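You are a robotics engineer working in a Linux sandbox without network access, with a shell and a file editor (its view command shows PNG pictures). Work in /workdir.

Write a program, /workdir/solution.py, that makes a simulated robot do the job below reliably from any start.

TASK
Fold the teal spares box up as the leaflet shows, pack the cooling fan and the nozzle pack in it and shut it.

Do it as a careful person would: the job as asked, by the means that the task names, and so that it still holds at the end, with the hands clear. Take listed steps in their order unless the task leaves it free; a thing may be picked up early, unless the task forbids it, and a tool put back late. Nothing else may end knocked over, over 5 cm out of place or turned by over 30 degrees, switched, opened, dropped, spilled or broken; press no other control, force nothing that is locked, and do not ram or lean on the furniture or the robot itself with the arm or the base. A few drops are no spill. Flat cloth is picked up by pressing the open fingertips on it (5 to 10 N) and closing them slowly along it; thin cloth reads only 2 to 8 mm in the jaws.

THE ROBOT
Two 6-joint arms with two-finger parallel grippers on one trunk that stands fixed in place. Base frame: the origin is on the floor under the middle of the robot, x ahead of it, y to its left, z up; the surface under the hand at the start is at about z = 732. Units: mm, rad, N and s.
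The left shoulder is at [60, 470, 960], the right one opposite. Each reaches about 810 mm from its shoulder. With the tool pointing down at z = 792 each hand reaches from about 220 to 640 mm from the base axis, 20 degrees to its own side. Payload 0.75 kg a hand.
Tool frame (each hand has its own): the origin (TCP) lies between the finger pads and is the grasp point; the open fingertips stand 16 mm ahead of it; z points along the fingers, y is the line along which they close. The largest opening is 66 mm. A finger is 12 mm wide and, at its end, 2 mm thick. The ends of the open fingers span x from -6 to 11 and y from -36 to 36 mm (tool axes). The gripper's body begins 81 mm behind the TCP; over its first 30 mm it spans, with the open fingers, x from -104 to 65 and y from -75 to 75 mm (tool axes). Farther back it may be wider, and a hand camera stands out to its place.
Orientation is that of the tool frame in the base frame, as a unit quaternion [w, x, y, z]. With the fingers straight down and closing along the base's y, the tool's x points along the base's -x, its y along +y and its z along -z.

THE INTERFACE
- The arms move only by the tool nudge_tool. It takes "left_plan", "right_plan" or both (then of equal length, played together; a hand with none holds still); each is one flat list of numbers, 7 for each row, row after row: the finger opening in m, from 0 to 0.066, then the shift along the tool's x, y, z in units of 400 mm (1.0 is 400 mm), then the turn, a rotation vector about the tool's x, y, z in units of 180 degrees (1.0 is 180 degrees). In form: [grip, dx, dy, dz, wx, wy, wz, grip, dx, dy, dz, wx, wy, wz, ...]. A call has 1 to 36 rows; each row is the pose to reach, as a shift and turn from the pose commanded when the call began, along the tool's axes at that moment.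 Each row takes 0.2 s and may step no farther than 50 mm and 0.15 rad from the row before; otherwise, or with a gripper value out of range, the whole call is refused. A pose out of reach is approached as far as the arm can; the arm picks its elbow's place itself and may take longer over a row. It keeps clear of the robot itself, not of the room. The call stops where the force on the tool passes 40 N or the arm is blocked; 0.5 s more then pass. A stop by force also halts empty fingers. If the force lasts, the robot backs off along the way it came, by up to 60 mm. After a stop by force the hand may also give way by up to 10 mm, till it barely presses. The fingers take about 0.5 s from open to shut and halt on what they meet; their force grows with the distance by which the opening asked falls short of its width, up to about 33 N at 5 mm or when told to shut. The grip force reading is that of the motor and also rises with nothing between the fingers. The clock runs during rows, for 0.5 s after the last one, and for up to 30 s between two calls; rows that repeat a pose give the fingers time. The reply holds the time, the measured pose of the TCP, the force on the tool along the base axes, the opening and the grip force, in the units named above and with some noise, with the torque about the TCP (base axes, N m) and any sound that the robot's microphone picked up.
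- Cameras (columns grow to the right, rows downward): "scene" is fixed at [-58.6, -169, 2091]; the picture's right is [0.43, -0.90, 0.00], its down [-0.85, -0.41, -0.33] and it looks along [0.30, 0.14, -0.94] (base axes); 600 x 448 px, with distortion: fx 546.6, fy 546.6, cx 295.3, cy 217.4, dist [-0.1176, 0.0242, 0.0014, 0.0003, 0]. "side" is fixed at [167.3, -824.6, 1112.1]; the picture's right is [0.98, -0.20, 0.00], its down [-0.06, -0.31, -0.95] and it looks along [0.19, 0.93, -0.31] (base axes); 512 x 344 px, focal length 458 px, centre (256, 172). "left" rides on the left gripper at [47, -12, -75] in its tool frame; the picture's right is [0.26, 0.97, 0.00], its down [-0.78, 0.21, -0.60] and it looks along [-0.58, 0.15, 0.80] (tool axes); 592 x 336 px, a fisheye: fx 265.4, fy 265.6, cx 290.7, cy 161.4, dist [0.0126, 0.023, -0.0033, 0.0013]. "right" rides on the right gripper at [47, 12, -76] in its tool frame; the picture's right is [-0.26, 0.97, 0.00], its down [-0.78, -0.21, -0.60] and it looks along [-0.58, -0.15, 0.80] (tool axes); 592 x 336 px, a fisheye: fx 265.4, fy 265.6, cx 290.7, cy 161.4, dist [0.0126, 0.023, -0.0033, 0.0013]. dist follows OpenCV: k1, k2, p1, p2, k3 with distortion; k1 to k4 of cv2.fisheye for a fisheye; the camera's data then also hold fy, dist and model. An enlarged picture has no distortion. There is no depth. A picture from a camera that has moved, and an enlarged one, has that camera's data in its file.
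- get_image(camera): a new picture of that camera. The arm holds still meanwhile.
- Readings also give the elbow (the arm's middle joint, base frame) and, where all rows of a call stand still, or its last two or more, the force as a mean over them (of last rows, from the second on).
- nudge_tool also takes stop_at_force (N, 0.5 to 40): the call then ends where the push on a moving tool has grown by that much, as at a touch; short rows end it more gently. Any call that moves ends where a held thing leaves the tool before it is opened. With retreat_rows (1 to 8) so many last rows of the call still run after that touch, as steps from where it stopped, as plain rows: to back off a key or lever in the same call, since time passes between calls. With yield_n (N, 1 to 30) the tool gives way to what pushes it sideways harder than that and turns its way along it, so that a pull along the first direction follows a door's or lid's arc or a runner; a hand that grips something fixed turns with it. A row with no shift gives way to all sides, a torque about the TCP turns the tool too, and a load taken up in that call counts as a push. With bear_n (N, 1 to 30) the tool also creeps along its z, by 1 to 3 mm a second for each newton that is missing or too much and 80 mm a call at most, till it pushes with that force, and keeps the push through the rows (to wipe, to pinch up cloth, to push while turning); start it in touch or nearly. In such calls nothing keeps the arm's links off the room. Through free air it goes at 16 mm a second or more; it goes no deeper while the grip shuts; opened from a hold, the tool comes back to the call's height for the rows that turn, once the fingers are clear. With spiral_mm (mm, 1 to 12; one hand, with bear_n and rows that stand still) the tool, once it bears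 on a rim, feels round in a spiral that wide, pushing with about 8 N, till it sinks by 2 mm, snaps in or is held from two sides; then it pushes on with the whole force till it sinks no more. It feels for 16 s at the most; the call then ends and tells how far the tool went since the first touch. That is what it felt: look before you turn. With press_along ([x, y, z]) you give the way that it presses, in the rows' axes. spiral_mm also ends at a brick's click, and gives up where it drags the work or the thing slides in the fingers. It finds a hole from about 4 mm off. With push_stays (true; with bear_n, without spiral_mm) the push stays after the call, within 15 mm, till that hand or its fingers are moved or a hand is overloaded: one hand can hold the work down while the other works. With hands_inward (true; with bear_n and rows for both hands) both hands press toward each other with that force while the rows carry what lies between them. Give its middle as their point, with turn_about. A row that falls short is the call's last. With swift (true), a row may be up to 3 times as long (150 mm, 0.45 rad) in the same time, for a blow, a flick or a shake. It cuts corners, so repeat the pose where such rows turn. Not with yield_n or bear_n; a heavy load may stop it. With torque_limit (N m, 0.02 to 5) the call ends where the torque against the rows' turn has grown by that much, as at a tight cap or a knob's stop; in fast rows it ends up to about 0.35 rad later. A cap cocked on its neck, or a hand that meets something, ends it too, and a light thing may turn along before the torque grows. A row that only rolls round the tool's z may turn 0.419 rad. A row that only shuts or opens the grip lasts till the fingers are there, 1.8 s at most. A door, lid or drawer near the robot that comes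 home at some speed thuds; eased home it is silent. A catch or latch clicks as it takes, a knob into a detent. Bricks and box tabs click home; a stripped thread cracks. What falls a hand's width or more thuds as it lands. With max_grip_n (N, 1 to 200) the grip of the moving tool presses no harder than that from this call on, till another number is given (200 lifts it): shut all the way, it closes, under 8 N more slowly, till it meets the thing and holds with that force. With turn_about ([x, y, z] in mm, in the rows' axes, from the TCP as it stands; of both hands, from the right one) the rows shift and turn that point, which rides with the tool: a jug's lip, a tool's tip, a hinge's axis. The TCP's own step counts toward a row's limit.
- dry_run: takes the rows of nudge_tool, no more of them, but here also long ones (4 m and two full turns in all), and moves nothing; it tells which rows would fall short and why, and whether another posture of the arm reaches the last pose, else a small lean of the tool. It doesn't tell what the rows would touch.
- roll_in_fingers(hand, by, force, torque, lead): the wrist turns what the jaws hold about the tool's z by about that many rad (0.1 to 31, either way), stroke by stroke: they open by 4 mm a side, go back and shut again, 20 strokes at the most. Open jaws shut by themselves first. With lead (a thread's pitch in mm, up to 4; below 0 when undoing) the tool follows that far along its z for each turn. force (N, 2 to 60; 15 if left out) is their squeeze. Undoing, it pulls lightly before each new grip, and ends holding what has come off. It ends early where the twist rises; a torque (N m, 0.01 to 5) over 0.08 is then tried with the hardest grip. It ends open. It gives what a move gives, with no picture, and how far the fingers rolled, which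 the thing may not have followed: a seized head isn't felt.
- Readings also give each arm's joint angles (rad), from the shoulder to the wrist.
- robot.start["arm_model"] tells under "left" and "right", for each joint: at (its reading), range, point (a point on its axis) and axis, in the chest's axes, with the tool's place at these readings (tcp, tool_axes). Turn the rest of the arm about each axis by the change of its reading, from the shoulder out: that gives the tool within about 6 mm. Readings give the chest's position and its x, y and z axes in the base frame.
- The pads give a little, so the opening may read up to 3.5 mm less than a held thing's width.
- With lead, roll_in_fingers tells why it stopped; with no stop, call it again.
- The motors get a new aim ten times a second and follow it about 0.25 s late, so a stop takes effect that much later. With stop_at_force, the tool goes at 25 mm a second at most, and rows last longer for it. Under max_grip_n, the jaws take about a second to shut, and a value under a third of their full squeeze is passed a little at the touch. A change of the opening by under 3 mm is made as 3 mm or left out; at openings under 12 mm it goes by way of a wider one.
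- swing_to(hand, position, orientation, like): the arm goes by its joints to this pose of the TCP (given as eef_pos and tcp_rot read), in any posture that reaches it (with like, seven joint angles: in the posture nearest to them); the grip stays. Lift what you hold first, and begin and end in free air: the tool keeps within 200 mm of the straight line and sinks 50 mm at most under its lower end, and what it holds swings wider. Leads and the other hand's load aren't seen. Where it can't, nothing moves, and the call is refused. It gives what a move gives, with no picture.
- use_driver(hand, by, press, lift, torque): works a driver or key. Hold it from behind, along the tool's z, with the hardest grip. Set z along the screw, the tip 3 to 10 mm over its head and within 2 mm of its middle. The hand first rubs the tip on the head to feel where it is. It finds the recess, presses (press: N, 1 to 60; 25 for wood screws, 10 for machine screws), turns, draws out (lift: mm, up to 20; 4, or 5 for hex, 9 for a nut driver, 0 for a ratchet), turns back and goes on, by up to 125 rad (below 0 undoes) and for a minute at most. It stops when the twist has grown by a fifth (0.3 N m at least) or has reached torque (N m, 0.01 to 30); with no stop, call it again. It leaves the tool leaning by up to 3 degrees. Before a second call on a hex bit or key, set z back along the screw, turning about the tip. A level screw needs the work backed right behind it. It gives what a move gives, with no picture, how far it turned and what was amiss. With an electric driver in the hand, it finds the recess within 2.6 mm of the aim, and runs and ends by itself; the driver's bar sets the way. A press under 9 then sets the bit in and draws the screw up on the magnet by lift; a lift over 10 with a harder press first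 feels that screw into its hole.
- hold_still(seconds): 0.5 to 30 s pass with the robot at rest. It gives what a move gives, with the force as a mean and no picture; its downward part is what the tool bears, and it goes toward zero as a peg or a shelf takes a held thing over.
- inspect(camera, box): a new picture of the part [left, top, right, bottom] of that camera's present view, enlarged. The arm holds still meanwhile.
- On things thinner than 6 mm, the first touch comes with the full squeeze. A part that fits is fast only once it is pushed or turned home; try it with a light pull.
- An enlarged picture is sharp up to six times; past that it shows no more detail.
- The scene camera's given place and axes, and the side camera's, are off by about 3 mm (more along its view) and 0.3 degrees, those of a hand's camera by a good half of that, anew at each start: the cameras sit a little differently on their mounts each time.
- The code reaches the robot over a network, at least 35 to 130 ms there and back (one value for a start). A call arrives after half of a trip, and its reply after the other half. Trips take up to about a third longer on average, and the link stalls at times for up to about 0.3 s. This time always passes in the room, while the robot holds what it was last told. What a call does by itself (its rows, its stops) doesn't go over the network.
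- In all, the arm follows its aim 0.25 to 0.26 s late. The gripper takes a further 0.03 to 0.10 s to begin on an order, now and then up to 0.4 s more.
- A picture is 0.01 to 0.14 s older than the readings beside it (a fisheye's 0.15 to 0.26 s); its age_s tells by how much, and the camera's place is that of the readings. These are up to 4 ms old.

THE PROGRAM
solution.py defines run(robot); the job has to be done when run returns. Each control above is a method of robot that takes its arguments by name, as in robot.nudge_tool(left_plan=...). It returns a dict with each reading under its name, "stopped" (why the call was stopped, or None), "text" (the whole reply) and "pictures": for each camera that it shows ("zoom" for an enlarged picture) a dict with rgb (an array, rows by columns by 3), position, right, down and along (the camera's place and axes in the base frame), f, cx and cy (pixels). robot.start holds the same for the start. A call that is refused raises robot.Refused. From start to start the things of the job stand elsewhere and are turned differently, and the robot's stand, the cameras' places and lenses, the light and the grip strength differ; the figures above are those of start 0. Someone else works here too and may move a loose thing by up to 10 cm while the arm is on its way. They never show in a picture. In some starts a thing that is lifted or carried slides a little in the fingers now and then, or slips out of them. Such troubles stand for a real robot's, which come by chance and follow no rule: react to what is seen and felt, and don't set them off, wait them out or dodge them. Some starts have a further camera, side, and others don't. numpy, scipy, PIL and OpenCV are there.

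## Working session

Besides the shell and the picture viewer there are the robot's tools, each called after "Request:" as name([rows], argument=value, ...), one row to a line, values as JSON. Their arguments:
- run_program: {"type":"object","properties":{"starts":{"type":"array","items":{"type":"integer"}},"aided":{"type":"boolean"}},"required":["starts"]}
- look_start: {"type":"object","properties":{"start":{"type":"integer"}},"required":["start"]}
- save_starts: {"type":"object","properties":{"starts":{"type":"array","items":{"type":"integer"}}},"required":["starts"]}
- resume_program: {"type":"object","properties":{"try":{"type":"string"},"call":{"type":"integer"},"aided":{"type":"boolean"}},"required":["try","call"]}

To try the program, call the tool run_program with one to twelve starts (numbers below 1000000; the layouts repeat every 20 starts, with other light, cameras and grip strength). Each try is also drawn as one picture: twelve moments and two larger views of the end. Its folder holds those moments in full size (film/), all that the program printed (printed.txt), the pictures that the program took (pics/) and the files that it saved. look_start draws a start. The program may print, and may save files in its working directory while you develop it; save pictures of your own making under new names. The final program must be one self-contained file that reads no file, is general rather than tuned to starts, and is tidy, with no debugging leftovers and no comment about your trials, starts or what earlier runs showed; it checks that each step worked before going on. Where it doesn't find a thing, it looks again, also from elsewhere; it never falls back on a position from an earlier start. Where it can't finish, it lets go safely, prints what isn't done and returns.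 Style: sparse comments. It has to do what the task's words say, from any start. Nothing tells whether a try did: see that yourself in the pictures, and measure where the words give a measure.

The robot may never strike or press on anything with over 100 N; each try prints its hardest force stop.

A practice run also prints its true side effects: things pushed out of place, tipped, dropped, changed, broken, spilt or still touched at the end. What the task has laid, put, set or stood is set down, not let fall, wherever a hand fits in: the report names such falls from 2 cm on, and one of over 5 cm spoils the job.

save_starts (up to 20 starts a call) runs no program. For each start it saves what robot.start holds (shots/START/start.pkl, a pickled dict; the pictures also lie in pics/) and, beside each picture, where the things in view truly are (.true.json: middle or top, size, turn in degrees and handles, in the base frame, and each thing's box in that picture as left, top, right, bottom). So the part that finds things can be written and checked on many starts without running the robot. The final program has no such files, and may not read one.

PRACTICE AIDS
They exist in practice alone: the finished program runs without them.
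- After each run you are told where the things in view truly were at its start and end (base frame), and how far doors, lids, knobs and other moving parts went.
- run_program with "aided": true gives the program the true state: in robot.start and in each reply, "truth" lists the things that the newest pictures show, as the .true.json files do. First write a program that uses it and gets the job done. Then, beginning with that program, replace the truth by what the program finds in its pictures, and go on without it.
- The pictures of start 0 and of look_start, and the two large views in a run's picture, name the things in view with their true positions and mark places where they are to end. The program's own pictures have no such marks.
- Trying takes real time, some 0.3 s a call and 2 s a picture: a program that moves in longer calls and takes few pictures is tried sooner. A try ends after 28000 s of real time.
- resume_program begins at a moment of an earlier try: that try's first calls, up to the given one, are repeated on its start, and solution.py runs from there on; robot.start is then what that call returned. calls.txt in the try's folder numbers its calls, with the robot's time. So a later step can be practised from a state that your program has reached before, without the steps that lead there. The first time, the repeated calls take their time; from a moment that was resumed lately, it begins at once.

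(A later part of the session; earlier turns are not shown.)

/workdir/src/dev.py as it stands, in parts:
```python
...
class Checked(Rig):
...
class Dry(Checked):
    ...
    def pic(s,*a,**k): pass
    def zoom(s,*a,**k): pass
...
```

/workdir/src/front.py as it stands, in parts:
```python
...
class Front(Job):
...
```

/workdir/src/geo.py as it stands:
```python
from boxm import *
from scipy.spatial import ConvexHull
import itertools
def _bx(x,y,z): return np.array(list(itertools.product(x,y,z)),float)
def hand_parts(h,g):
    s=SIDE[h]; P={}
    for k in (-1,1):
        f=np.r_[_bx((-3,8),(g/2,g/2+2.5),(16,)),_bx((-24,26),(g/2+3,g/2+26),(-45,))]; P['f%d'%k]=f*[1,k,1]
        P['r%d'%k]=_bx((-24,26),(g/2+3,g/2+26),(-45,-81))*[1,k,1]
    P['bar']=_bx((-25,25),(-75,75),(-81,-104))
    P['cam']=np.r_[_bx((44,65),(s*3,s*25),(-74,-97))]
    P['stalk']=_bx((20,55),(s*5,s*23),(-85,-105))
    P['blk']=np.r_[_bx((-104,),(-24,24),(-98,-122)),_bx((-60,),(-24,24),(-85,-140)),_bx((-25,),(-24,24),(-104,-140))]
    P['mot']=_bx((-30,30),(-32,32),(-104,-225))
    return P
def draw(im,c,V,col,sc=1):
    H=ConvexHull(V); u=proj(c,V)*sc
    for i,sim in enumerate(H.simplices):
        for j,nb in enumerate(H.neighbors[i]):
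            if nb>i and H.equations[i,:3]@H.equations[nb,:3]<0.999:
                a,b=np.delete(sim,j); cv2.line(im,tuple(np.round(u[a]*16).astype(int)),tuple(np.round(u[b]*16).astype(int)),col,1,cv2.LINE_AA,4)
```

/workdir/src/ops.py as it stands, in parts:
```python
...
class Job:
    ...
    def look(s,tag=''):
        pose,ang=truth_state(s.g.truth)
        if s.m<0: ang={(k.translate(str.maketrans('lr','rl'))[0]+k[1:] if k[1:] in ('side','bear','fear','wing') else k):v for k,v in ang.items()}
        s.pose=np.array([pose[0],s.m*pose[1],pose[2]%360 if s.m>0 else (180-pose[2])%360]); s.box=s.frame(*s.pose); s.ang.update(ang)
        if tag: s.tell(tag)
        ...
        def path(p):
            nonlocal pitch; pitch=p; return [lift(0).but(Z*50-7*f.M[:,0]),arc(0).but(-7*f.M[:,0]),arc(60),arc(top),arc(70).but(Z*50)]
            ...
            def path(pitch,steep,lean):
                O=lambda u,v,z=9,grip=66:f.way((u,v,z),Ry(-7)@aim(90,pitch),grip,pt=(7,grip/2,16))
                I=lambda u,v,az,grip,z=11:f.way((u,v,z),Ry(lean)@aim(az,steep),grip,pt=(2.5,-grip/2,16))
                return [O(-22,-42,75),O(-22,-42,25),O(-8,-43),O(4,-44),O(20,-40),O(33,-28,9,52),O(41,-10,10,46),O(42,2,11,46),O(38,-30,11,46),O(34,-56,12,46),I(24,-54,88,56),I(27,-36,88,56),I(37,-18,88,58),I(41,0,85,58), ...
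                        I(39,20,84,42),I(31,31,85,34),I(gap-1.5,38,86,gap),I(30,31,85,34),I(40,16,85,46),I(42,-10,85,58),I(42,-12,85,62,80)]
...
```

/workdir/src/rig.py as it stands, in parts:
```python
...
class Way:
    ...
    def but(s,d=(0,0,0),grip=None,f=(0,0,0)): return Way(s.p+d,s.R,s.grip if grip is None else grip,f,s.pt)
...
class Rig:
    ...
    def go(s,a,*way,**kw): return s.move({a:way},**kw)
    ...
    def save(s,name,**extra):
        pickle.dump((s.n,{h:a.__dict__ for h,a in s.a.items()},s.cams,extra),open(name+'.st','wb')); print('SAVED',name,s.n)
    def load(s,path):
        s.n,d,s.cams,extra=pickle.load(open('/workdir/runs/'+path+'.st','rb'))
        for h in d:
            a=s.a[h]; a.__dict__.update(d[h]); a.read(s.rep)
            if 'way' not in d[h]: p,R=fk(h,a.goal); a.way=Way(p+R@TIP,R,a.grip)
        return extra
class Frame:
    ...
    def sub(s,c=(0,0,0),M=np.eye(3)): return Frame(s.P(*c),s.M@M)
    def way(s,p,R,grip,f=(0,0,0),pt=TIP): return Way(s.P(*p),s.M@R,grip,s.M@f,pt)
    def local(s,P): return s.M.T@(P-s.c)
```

```bash
cd /workdir; python3 - <<'EOF'
from PIL import Image
import glob
for f in ('v/rect.png','v/rect_raw.png'): print(Image.open(f).size)
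print(sorted(glob.glob('runs/00[2-6]*/*.pkl')))
print(sorted(glob.glob('runs/006*/pics/*')))
EOF
```

```text
(1560, 960)
(1560, 960)
['runs/003_start1/b00.pkl', 'runs/003_start1/b01.pkl', 'runs/003_start1/b10.pkl', 'runs/003_start1/b11.pkl', 'runs/003_start1/b20.pkl', 'runs/003_start1/b21.pkl', 'runs/003_start1/b30.pkl', 'runs/003_start1/b31.pkl', 'runs/003_start1/full.pkl', 'runs/003_start1/g0.pkl', 'runs/003_start1/g0z.pkl', 'runs/003_start1/g1.pkl', 'runs/003_start1/g1z.pkl', 'runs/003_start1/g2.pkl', 'runs/003_start1/g2z.pkl', 'runs/003_start1/g3.pkl', 'runs/003_start1/h0.pkl', 'runs/003_start1/h66.pkl', 'runs/003_start1/s0.pkl', 'runs/004_start6/c_left00.pkl', 'runs/004_start6/c_left01.pkl', 'runs/004_start6/c_left02.pkl', 'runs/004_start6/c_left03.pkl', 'runs/004_start6/c_left04.pkl', 'runs/004_start6/c_left05.pkl', 'runs/004_start6/c_left06.pkl', 'runs/004_start6/c_left07.pkl', 'runs/004_start6/c_left08.pkl', 'runs/004_start6/c_left09.pkl', 'runs/004_start6/c_left10.pkl', 'runs/004_start6/c_left11.pkl', 'runs/004_start6/c_left12.pkl', 'runs/004_start6/c_left13.pkl', 'runs/004_start6/c_left14.pkl', 'runs/004_start6/c_left15.pkl', 'runs/004_start6/c_left16.pkl', 'runs/004_start6/c_left17.pkl', 'runs/004_start6/c_left18.pkl', 'runs/004_start6/c_left19.pkl', 'runs/004_start6/c_left20.pkl', 'runs/004_start6/c_left21.pkl', 'runs/004_start6/c_right00.pkl', 'runs/004_start6/c_right01.pkl', 'runs/004_start6/c_right02.pkl', 'runs/004_start6/c_right03.pkl', 'runs/004_start6/c_right04.pkl', 'runs/004_start6/c_right05.pkl', 'runs/004_start6/c_right06.pkl', 'runs/004_start6/c_right07.pkl', 'runs/004_start6/c_right08.pkl', 'runs/004_start6/c_right09.pkl', 'runs/004_start6/c_right10.pkl', 'runs/004_start6/c_right11.pkl', 'runs/004_start6/c_right12.pkl', 'runs/004_start6/c_right13.pkl',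 'runs/004_start6/c_right14.pkl', 'runs/004_start6/c_right15.pkl', 'runs/004_start6/c_right16.pkl', 'runs/004_start6/c_right17.pkl', 'runs/004_start6/c_right18.pkl', 'runs/004_start6/c_right19.pkl', 'runs/004_start6/c_right20.pkl', 'runs/004_start6/c_right21.pkl', 'runs/004_start6/full.pkl', 'runs/004_start6/full2.pkl', 'runs/004_start6/g0.pkl', 'runs/004_start6/g0z.pkl', 'runs/004_start6/g1.pkl', 'runs/004_start6/g1z.pkl', 'runs/004_start6/g2.pkl', 'runs/004_start6/g2z.pkl', 'runs/004_start6/g3.pkl', 'runs/004_start6/g3z.pkl', 'runs/005_start12/c_left00.pkl', 'runs/005_start12/c_left01.pkl', 'runs/005_start12/c_left02.pkl', 'runs/005_start12/c_left03.pkl', 'runs/005_start12/c_left04.pkl', 'runs/005_start12/c_left05.pkl', 'runs/005_start12/c_left06.pkl', 'runs/005_start12/c_left07.pkl', 'runs/005_start12/c_left08.pkl', 'runs/005_start12/c_left09.pkl', 'runs/005_start12/c_left10.pkl', 'runs/005_start12/c_left11.pkl', 'runs/005_start12/c_left12.pkl', 'runs/005_start12/c_left13.pkl', 'runs/005_start12/c_left14.pkl', 'runs/005_start12/c_left15.pkl', 'runs/005_start12/c_left16.pkl', 'runs/005_start12/c_left17.pkl', 'runs/005_start12/c_left18.pkl', 'runs/005_start12/c_left19.pkl', 'runs/005_start12/c_left20.pkl', 'runs/005_start12/c_left21.pkl', 'runs/005_start12/c_left22.pkl', 'runs/005_start12/c_left23.pkl', 'runs/005_start12/c_right00.pkl', 'runs/005_start12/c_right01.pkl', 'runs/005_start12/c_right02.pkl', 'runs/005_start12/c_right03.pkl', 'runs/005_start12/c_right04.pkl', 'runs/005_start12/c_right05.pkl', 'runs/005_start12/c_right06.pkl', 'runs/005_start12/c_right07.pkl', 'runs/005_start12/c_right08.pkl', 'runs/005_start12/c_right09.pkl', 'runs/005_start12/c_right10.pkl', 'runs/005_start12/c_right11.pkl', 'runs/005_start12/c_right12.pkl', 'runs/005_start12/c_right13.pkl',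 'runs/005_start12/c_right14.pkl', 'runs/005_start12/c_right15.pkl', 'runs/005_start12/c_right16.pkl', 'runs/005_start12/c_right17.pkl', 'runs/005_start12/c_right18.pkl', 'runs/005_start12/c_right19.pkl', 'runs/005_start12/c_right20.pkl', 'runs/005_start12/c_right21.pkl', 'runs/005_start12/c_right22.pkl', 'runs/005_start12/c_right23.pkl', 'runs/005_start12/fits.pkl', 'runs/005_start12/full.pkl', 'runs/005_start12/g0.pkl', 'runs/005_start12/g0h.pkl', 'runs/005_start12/g0z.pkl', 'runs/005_start12/g1.pkl', 'runs/005_start12/g1h.pkl', 'runs/005_start12/g1z.pkl', 'runs/005_start12/g2.pkl', 'runs/005_start12/g2h.pkl', 'runs/005_start12/g2z.pkl', 'runs/005_start12/g3.pkl', 'runs/005_start12/g3h.pkl', 'runs/005_start12/g3z.pkl', 'runs/005_start12/log.pkl']
['runs/006_start12/pics/000_left.json', 'runs/006_start12/pics/000_left.png', 'runs/006_start12/pics/000_right.json', 'runs/006_start12/pics/000_right.png', 'runs/006_start12/pics/000_scene.json', 'runs/006_start12/pics/000_scene.png', 'runs/006_start12/pics/000_side.json', 'runs/006_start12/pics/000_side.png', 'runs/006_start12/pics/005_left.json', 'runs/006_start12/pics/005_left.png', 'runs/006_start12/pics/007_left.json', 'runs/006_start12/pics/007_left.png', 'runs/006_start12/pics/010_left.json', 'runs/006_start12/pics/010_left.png', 'runs/006_start12/pics/012_left.json', 'runs/006_start12/pics/012_left.png', 'runs/006_start12/pics/015_left.json', 'runs/006_start12/pics/015_left.png', 'runs/006_start12/pics/017_left.json', 'runs/006_start12/pics/017_left.png', 'runs/006_start12/pics/021_right.json', 'runs/006_start12/pics/021_right.png', 'runs/006_start12/pics/024_right.json', 'runs/006_start12/pics/024_right.png', 'runs/006_start12/pics/026_right.json', 'runs/006_start12/pics/026_right.png', 'runs/006_start12/pics/029_right.json',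 'runs/006_start12/pics/029_right.png', 'runs/006_start12/pics/031_right.json', 'runs/006_start12/pics/031_right.png', 'runs/006_start12/pics/034_right.json', 'runs/006_start12/pics/034_right.png']
```

```bash
cd /workdir; python3 - <<'EOF'
from PIL import Image, ImageDraw
import numpy as np
im=Image.open('v/rect_raw.png'); a=np.array(im)
# 3 px/mm, find orientation
c=im.crop((300,400,500,800)); 
Image.open('v/rect_raw.png').resize((780,480)).save('v/b.png')
ims=[]
for x0 in (370,1110):
    ims.append(im.crop((x0,500,x0+100,720)).resize((400,880),Image.BICUBIC))
M=Image.new('RGB',(1600,880)); M.paste(ims[0],(0,0)); M.paste(ims[1],(400,0)); M.paste(Image.open('v/b.png'),(810,0)); M.save('v/a.png')
EOF
```

```text
(no output)
```

View /workdir/v/a.png

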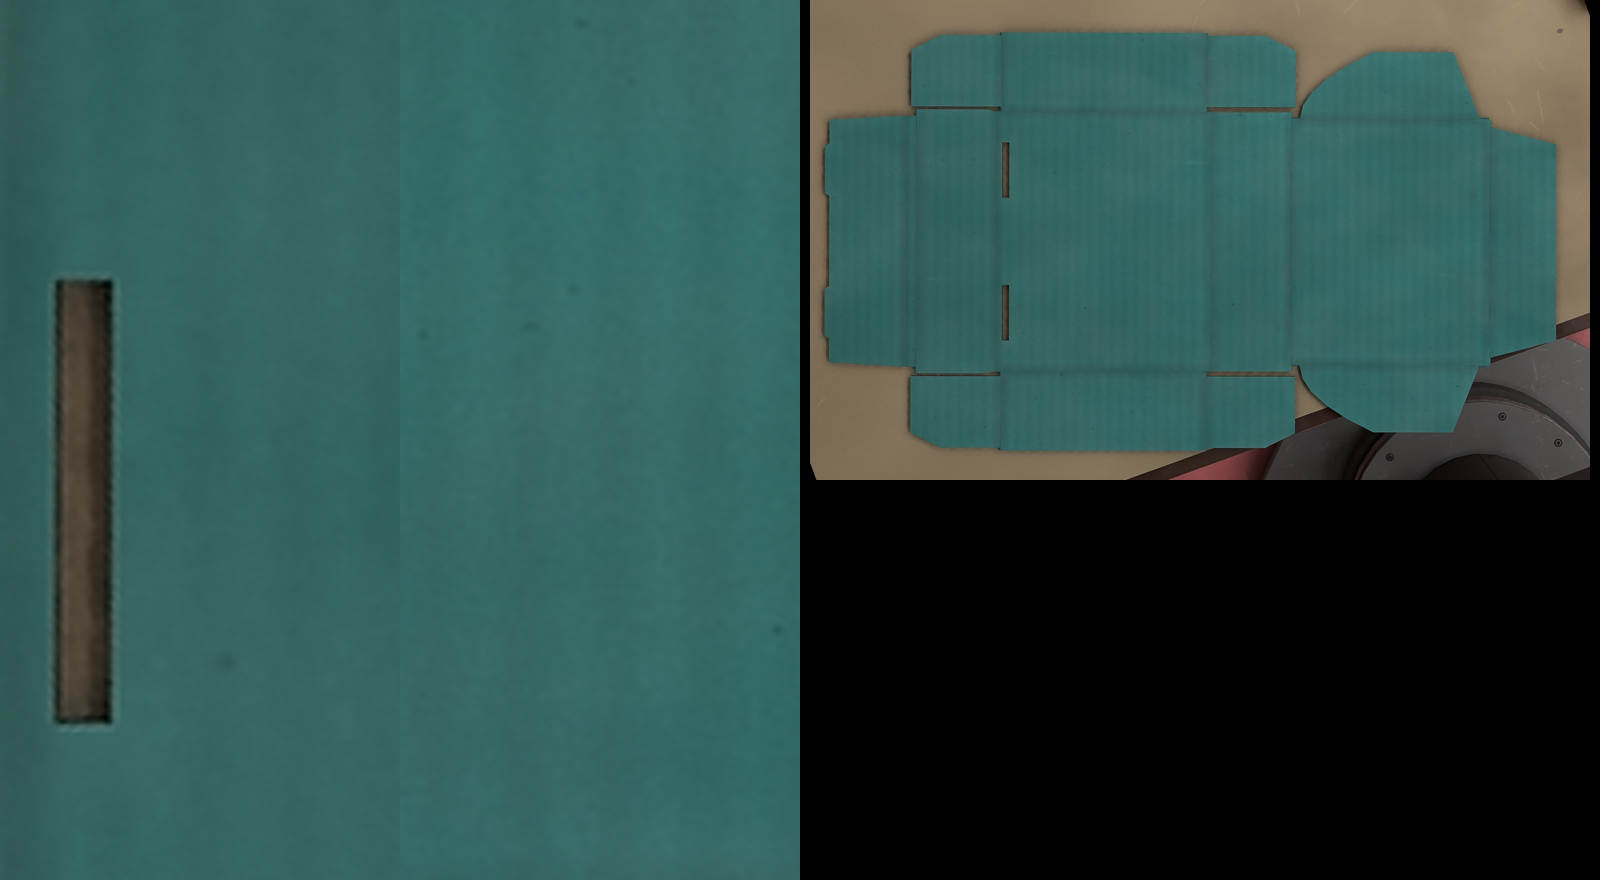

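```bash
cd /workdir; cat > solution.py <<'EOF'
import sys; sys.path.insert(0,'/workdir/src')
from dev import *; from front import *
def run(robot):
    g=Checked(robot); g.load('031_start12/c'); s=j=Front(g)
    g.zoom('scene',[400,30,732],110); j.look('start'); hold,work=s.B,s.F
    f=s.box.sub((8,0,0),Rz(90)).sub((-71.6,0,1.5))
    both=lambda z,ramp,grip,x=-1.5,push=(0,0,0):f.way((x,0,z),Ry(ramp)@aim(90,62-ramp/3),grip,push,pt=(5,grip/2,16))
    def L(t): s.look(); print(t,g.n,work.width,g.rep['left_gripper_force'],[round(s.ang[k],1) for k in ('front','top','inner')],f.local(work.tip),f.M.T@work.force)
    for x,z in ((-5,9),(-10,12),(-14,14),(-17,14),(-19,14),(-20,11),(-20,8),(-20,5)):
        g.go(work,both(z,0,24,x,(-8,0,0)),speed=10,hold=4); L('push')
    g.go(work,both(8,0,24,-12),speed=10,hold=4); L('off'); g.pic(hold.h,'m2')
EOF
```

```text
(no output)
```

Request:
resume_program(try="031_start12", call=139, aided=true)

```text
start 12: the program ran to its end; ended at 298 s after 12 calls; force stops 0; side effects: spares box front is still touched; spares box inner is still touched; spares box left side is still touched; picture: runs/032_start12/film.png
truly, at the start (base frame, mm): teal spares box middle [383.0, 12.0, 733.0], turned 166.0 degrees; cooling fan middle [305.0, 317.0, 742.0], turned -106.0 degrees; teal spares box inside top [382.0, 11.0, 735.0], turned 166.0 degrees; nozzle pack middle [529.0, -314.0, 741.0], turned -128.0 degrees; teal spares box right front ear middle [297.0, 135.0, 733.0], turned to -0.0 degrees (shut 90.0, open 0.0); teal spares box front wall middle [407.0, 108.0, 733.0], turned to -0.0 degrees (shut 90.0, open 0.0); teal spares box wall top middle [414.0, 137.0, 733.0], turned to -0.0 degrees (shut 90.0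, open 0.0); teal spares box back wall middle [358.0, -83.0, 733.0], turned to -0.0 degrees (shut 90.0, open 0.0); teal spares box inner wall middle [421.0, 165.0, 733.0], turned to -0.0 degrees (shut 90.0, open 0.0); teal spares box lid middle [336.0, -173.0, 733.0], turned to -0.0 degrees (shut 90.0, open 0.0); teal spares box right side middle [273.0, 40.0, 733.0], turned to -0.0 degrees (shut 90.0, open 0.0); teal spares box right back ear middle [249.0, -54.0, 733.0], turned to 0.0 degrees (shut 90.0, open 0.0); teal spares box right lid wing middle [236.0, -151.0, 733.0], turned to 0.0 degrees (shut 90.0, open 0.0); teal spares box left back ear middle [468.0, -110.0, 733.0], turned to 0.0 degrees (shut 90.0, open 0.0); teal spares box left lid wing middle [434.0, -201.0, 733.0], turned to 0.0 degrees (shut 90.0, open 0.0); teal spares box lid flap middle [314.0, -259.0, 733.0], turned to 0.0 degrees (shut 90.0, open 0.0)
truly, at the end (base frame, mm): teal spares box middle [411.0, 34.0, 733.0], turned 153.0 degrees; cooling fan middle [305.0, 317.0, 742.0], turned -106.0 degrees; teal spares box inside top [411.0, 33.0, 735.0], turned 153.0 degrees; nozzle pack middle [529.0, -314.0, 741.0], turned -128.0 degrees; teal spares box inner wall middle [438.0, 86.0, 762.0], turned to 78.1 degrees (shut 90.0, open 0.0); teal spares box front wall middle [444.0, 99.0, 760.0], turned to 88.7 degrees (shut 90.0, open 0.0); teal spares box left side middle [488.0, -5.0, 760.0], turned to 90.1 degrees (shut 90.0, open 0.0); teal spares box wall top middle [443.0, 96.0, 787.0], turned to 85.6 degrees (shut 90.0, open 0.0); teal spares box right front ear middle [391.0, 121.0, 761.0], turned to 89.5 degrees (shut 90.0, open 0.0); teal spares box left back ear middle [432.0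, -50.0, 760.0], turned to 94.4 degrees (shut 90.0, open 0.0); teal spares box left front ear middle [493.0, 69.0, 760.0], turned to 89.5 degrees (shut 90.0, open 0.0); teal spares box right side middle [334.0, 74.0, 760.0], turned to 88.9 degrees (shut 90.0, open 0.0); teal spares box back wall middle [367.0, -53.0, 733.0], turned to 0.1 degrees (shut 90.0, open 0.0); teal spares box right back ear middle [330.0, 2.0, 761.0], turned to 95.6 degrees (shut 90.0, open 0.0); teal spares box left lid wing middle [414.0, -185.0, 734.0], turned to 0.4 degrees (shut 90.0, open 0.0); teal spares box lid middle [325.0, -136.0, 734.0], turned to -0.1 degrees (shut 90.0, open 0.0)
truly, parts that move: teal spares box right front ear turns from 90 (shut) to 0 (open) degrees: -0 at the start, -0 to 98.8 on the way, 89.5 at the end; teal spares box front wall turns from 90 (shut) to 0 (open) degrees: -0 at the start, -0 to 90.6 on the way, 88.7 at the end; teal spares box wall top turns from 90 (shut) to 0 (open) degrees: -0 at the start, -0 to 96.5 on the way, 85.6 at the end; teal spares box back wall turns from 90 (shut) to 0 (open) degrees: -0 at the start, -0 to 0.3 on the way, 0.1 at the end; teal spares box inner wall turns from 90 (shut) to 0 (open) degrees: -0 at the start, -0 to 82.2 on the way, 78.1 at the end; teal spares box lid turns from 90 (shut) to 0 (open) degrees: -0 at the start, -0.1 to -0 on the way, -0.1 at the end; teal spares box right side turns from 90 (shut) to 0 (open) degrees: -0 at the start, -0 to 90 on the way, 88.9 at the end; teal spares box right back ear turns from 90 (shut) to 0 (open) degrees: 0 at the start, 0 to 95.8 on the way, 95.6 at the end
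start 140 [409.4  21.6 158.7]  {'rside': 90, 'lside': 91, 'rbear': 96, 'lbear': 94, 'rfear': 90, 'lfear': 90, 'front': 89, 'top': 96, 'inner': 64} F [-3  0  2] [-2  1 10] B [-1  4  0] [ 0  2 14]
push 141 25.2 8.7 [88.9, 93.4, 67.8] [2.8 0.7 8.1] [11.4  7.6 -4.2]
push 142 25.2 5.8 [88.9, 92.8, 68.6] [-1.9  0.6 10.6] [11.6  6.9 -4.8]
push 143 24.8 3.9 [88.9, 92.5, 69.0] [-5.4  0.2 13.2] [11.1  5.5 -3.8]
push 144 25.2 4.5 [88.9, 92.1, 69.5] [-7.7 -0.7 14.2] [12.   7.4 -3.6]
push 145 24.8 4.4 [88.9, 92.0, 69.7] [-10.    1.3  15.2] [10.3  2.6 -3.6]
push 146 24.8 4.0 [88.9, 91.8, 70.0] [-10.8   1.7  13.1] [ 7.8 -1.5  6.2]
NOTE 147 ['stopped in row 3 (left hand): the held thing left the tool; the commanded pose is now the measured one']
push 148 25.5 4.2 [88.8, 83.7, 82.0] [-11.4   2.4  12.2] [ 7.1 -3.7  6. ]
push 149 25.2 4.0 [88.8, 83.6, 82.2] [-10.8   3.   10.8] [ 6.  -4.5  9.7]
off 150 24.5 1.9 [88.7, 85.6, 78.1] [-4.5  1.8  6.6] [-3.1 -3.5  3.9]
```

```bash
cd /workdir; cat > solution.py <<'EOF'
import sys; sys.path.insert(0,'/workdir/src')
from dev import *; from front import *
def run(robot):
    g=Checked(robot); g.load('031_start12/c'); s=j=Front(g)
    g.zoom('scene',[400,30,732],110); j.look('start'); hold,work=s.B,s.F
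    f=s.box.sub((8,0,0),Rz(90)).sub((-71.6,0,1.5))
    both=lambda z,ramp,grip,x=-1.5,push=(0,0,0):f.way((x,0,z),Ry(ramp)@aim(90,62-ramp/3),grip,push,pt=(5,grip/2,16))
    def L(t): s.look(); print(t,g.n,work.width,g.rep['left_gripper_force'],[round(s.ang[k],1) for k in ('front','top','inner')],f.local(work.tip),f.M.T@work.force)
    g.go(work,both(12,0,10).but(grip=0),speed=15,hold=8); L('pinch'); g.save('p')
    for n in (12,8,5,3,2):
        g.go(work,both(12,0,10).but(grip=0),hold=10,max_grip_n=n); L('grip%d'%n)
    for z in (9,6,3):
        g.go(work,both(z,0,10).but(grip=0),speed=5,hold=6); L('down')
    g.pic(hold.h,'m2')
    g.go(work,both(6,0,10).but(grip=26),hold=8,max_grip_n=200); L('open')
EOF
```

```text
(no output)
```

Request:
resume_program(try="031_start12", call=139, aided=true)

```text
start 12: the program ran to its end; ended at 307 s after 12 calls; force stops 0; side effects: spares box left side is still touched; picture: runs/033_start12/film.png
truly, at the start (base frame, mm): teal spares box middle [383.0, 12.0, 733.0], turned 166.0 degrees; cooling fan middle [305.0, 317.0, 742.0], turned -106.0 degrees; teal spares box inside top [382.0, 11.0, 735.0], turned 166.0 degrees; nozzle pack middle [529.0, -314.0, 741.0], turned -128.0 degrees; teal spares box right front ear middle [297.0, 135.0, 733.0], turned to -0.0 degrees (shut 90.0, open 0.0); teal spares box front wall middle [407.0, 108.0, 733.0], turned to -0.0 degrees (shut 90.0, open 0.0); teal spares box wall top middle [414.0, 137.0, 733.0], turned to -0.0 degrees (shut 90.0, open 0.0); teal spares box back wall middle [358.0, -83.0, 733.0], turned to -0.0 degrees (shut 90.0, open 0.0); teal spares box inner wall middle [421.0, 165.0, 733.0], turned to -0.0 degrees (shut 90.0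, open 0.0); teal spares box lid middle [336.0, -173.0, 733.0], turned to -0.0 degrees (shut 90.0, open 0.0); teal spares box right side middle [273.0, 40.0, 733.0], turned to -0.0 degrees (shut 90.0, open 0.0); teal spares box right back ear middle [249.0, -54.0, 733.0], turned to 0.0 degrees (shut 90.0, open 0.0); teal spares box right lid wing middle [236.0, -151.0, 733.0], turned to 0.0 degrees (shut 90.0, open 0.0); teal spares box left back ear middle [468.0, -110.0, 733.0], turned to 0.0 degrees (shut 90.0, open 0.0); teal spares box left lid wing middle [434.0, -201.0, 733.0], turned to 0.0 degrees (shut 90.0, open 0.0); teal spares box lid flap middle [314.0, -259.0, 733.0], turned to 0.0 degrees (shut 90.0, open 0.0)
truly, at the end (base frame, mm): teal spares box middle [408.0, 22.0, 733.0], turned 159.0 degrees; cooling fan middle [305.0, 317.0, 742.0], turned -106.0 degrees; teal spares box inside top [408.0, 21.0, 735.0], turned 159.0 degrees; nozzle pack middle [529.0, -314.0, 741.0], turned -128.0 degrees; teal spares box front wall middle [434.0, 89.0, 760.0], turned to 89.7 degrees (shut 90.0, open 0.0); teal spares box inner wall middle [431.0, 82.0, 763.0], turned to 106.7 degrees (shut 90.0, open 0.0); teal spares box left side middle [488.0, -8.0, 760.0], turned to 91.6 degrees (shut 90.0, open 0.0); teal spares box wall top middle [432.0, 86.0, 788.0], turned to 69.9 degrees (shut 90.0, open 0.0); teal spares box right front ear middle [378.0, 107.0, 761.0], turned to 89.6 degrees (shut 90.0, open 0.0); teal spares box left back ear middle [438.0, -60.0, 759.0], turned to 94.4 degrees (shut 90.0, open 0.0); teal spares box right side middle [327.0, 53.0, 760.0], turned to 88.3 degrees (shut 90.0, open 0.0); teal spares box back wall middle [373.0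, -70.0, 733.0], turned to 0.1 degrees (shut 90.0, open 0.0); teal spares box right back ear middle [331.0, -18.0, 761.0], turned to 95.7 degrees (shut 90.0, open 0.0); teal spares box left lid wing middle [435.0, -196.0, 734.0], turned to 0.3 degrees (shut 90.0, open 0.0); teal spares box lid middle [341.0, -157.0, 734.0], turned to -0.1 degrees (shut 90.0, open 0.0); teal spares box right lid wing middle [244.0, -124.0, 734.0], turned to 0.1 degrees (shut 90.0, open 0.0)
truly, parts that move: teal spares box right front ear turns from 90 (shut) to 0 (open) degrees: -0 at the start, -0 to 89.8 on the way, 89.6 at the end; teal spares box front wall turns from 90 (shut) to 0 (open) degrees: -0 at the start, -0 to 90 on the way, 89.7 at the end; teal spares box wall top turns from 90 (shut) to 0 (open) degrees: -0 at the start, -0 to 96.2 on the way, 69.9 at the end; teal spares box back wall turns from 90 (shut) to 0 (open) degrees: -0 at the start, -0 to 0.6 on the way, 0.1 at the end; teal spares box inner wall turns from 90 (shut) to 0 (open) degrees: -0 at the start, -0 to 110.4 on the way, 106.7 at the end; teal spares box lid turns from 90 (shut) to 0 (open) degrees: -0 at the start, -0.1 to -0 on the way, -0.1 at the end; teal spares box right side turns from 90 (shut) to 0 (open) degrees: -0 at the start, -0 to 90 on the way, 88.3 at the end; teal spares box right back ear turns from 90 (shut) to 0 (open) degrees: 0 at the start, 0 to 95.8 on the way, 95.7 at the end
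start 140 [409.4  21.6 158.7]  {'rside': 90, 'lside': 91, 'rbear': 96, 'lbear': 94, 'rfear': 90, 'front': 89, 'top': 96, 'inner': 64} F [-3  0  2] [-2  1 10] B [-1  4  0] [ 0  2 14]
pinch 141 8.5 19.3 [90.0, 69.6, 110.4] [2.8 1.7 9.9] [ 4.3  6.6 -5.7]
SAVED p 141
grip12 142 8.5 19.0 [90.0, 69.7, 110.4] [ 2.5  0.9 10.3] [ 2.8  5.9 -6.3]
grip8 143 8.5 18.7 [90.0, 69.7, 110.4] [ 2.1  1.7 11.4] [ 0.2  1.4 -5.5]
grip5 144 8.5 18.4 [90.0, 69.7, 110.4] [ 2.1  1.8 11.7] [-0.7  2.5 -6. ]
grip3 145 8.5 18.7 [90.0, 69.7, 110.4] [ 2.1  1.8 12. ] [-0.2  2.4 -5.9]
grip2 146 8.5 19.1 [90.0, 69.7, 110.4] [ 2.2  1.8 12.3] [ 0.1  0.9 -6.2]
down 147 8.5 18.7 [90.0, 69.7, 110.4] [2.2 1.7 9.4] [-5.5 -8.9  8. ]
down 148 8.5 19.2 [90.0, 69.7, 110.4] [2.2 2.1 9.3] [-5.9 -9.2 11.8]
down 149 8.5 18.4 [90.0, 69.7, 110.4] [2.4 3.3 9.2] [ -6.5 -10.4  15.3]
open 151 26.5 0.1 [89.7, 69.9, 106.7] [3.8 1.5 4.3] [-0.2  0.8 -2.8]
```

```bash
cd /workdir; ls; ls runs | tail -5; wc -l src/*.py solution.py; cat solution.py
```

```text
mont.py
pics
runs
shots
solution.py
src
start0
v
029_start12
030_start12
031_start12
032_start12
033_start12
   86 src/base0.py
  104 src/boxm.py
  123 src/ctl.py
   88 src/dev.py
    9 src/dry.py
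   34 src/front.py
   21 src/geo.py
   82 src/ops.py
  118 src/rig.py
   15 solution.py
  680 total
import sys; sys.path.insert(0,'/workdir/src')
from dev import *; from front import *
def run(robot):
    g=Checked(robot); g.load('031_start12/c'); s=j=Front(g)
    g.zoom('scene',[400,30,732],110); j.look('start'); hold,work=s.B,s.F
    f=s.box.sub((8,0,0),Rz(90)).sub((-71.6,0,1.5))
    both=lambda z,ramp,grip,x=-1.5,push=(0,0,0):f.way((x,0,z),Ry(ramp)@aim(90,62-ramp/3),grip,push,pt=(5,grip/2,16))
    def L(t): s.look(); print(t,g.n,work.width,g.rep['left_gripper_force'],[round(s.ang[k],1) for k in ('front','top','inner')],f.local(work.tip),f.M.T@work.force)
    g.go(work,both(12,0,10).but(grip=0),speed=15,hold=8); L('pinch'); g.save('p')
    for n in (12,8,5,3,2):
        g.go(work,both(12,0,10).but(grip=0),hold=10,max_grip_n=n); L('grip%d'%n)
    for z in (9,6,3):
        g.go(work,both(z,0,10).but(grip=0),speed=5,hold=6); L('down')
    g.pic(hold.h,'m2')
    g.go(work,both(6,0,10).but(grip=26),hold=8,max_grip_n=200); L('open')
```

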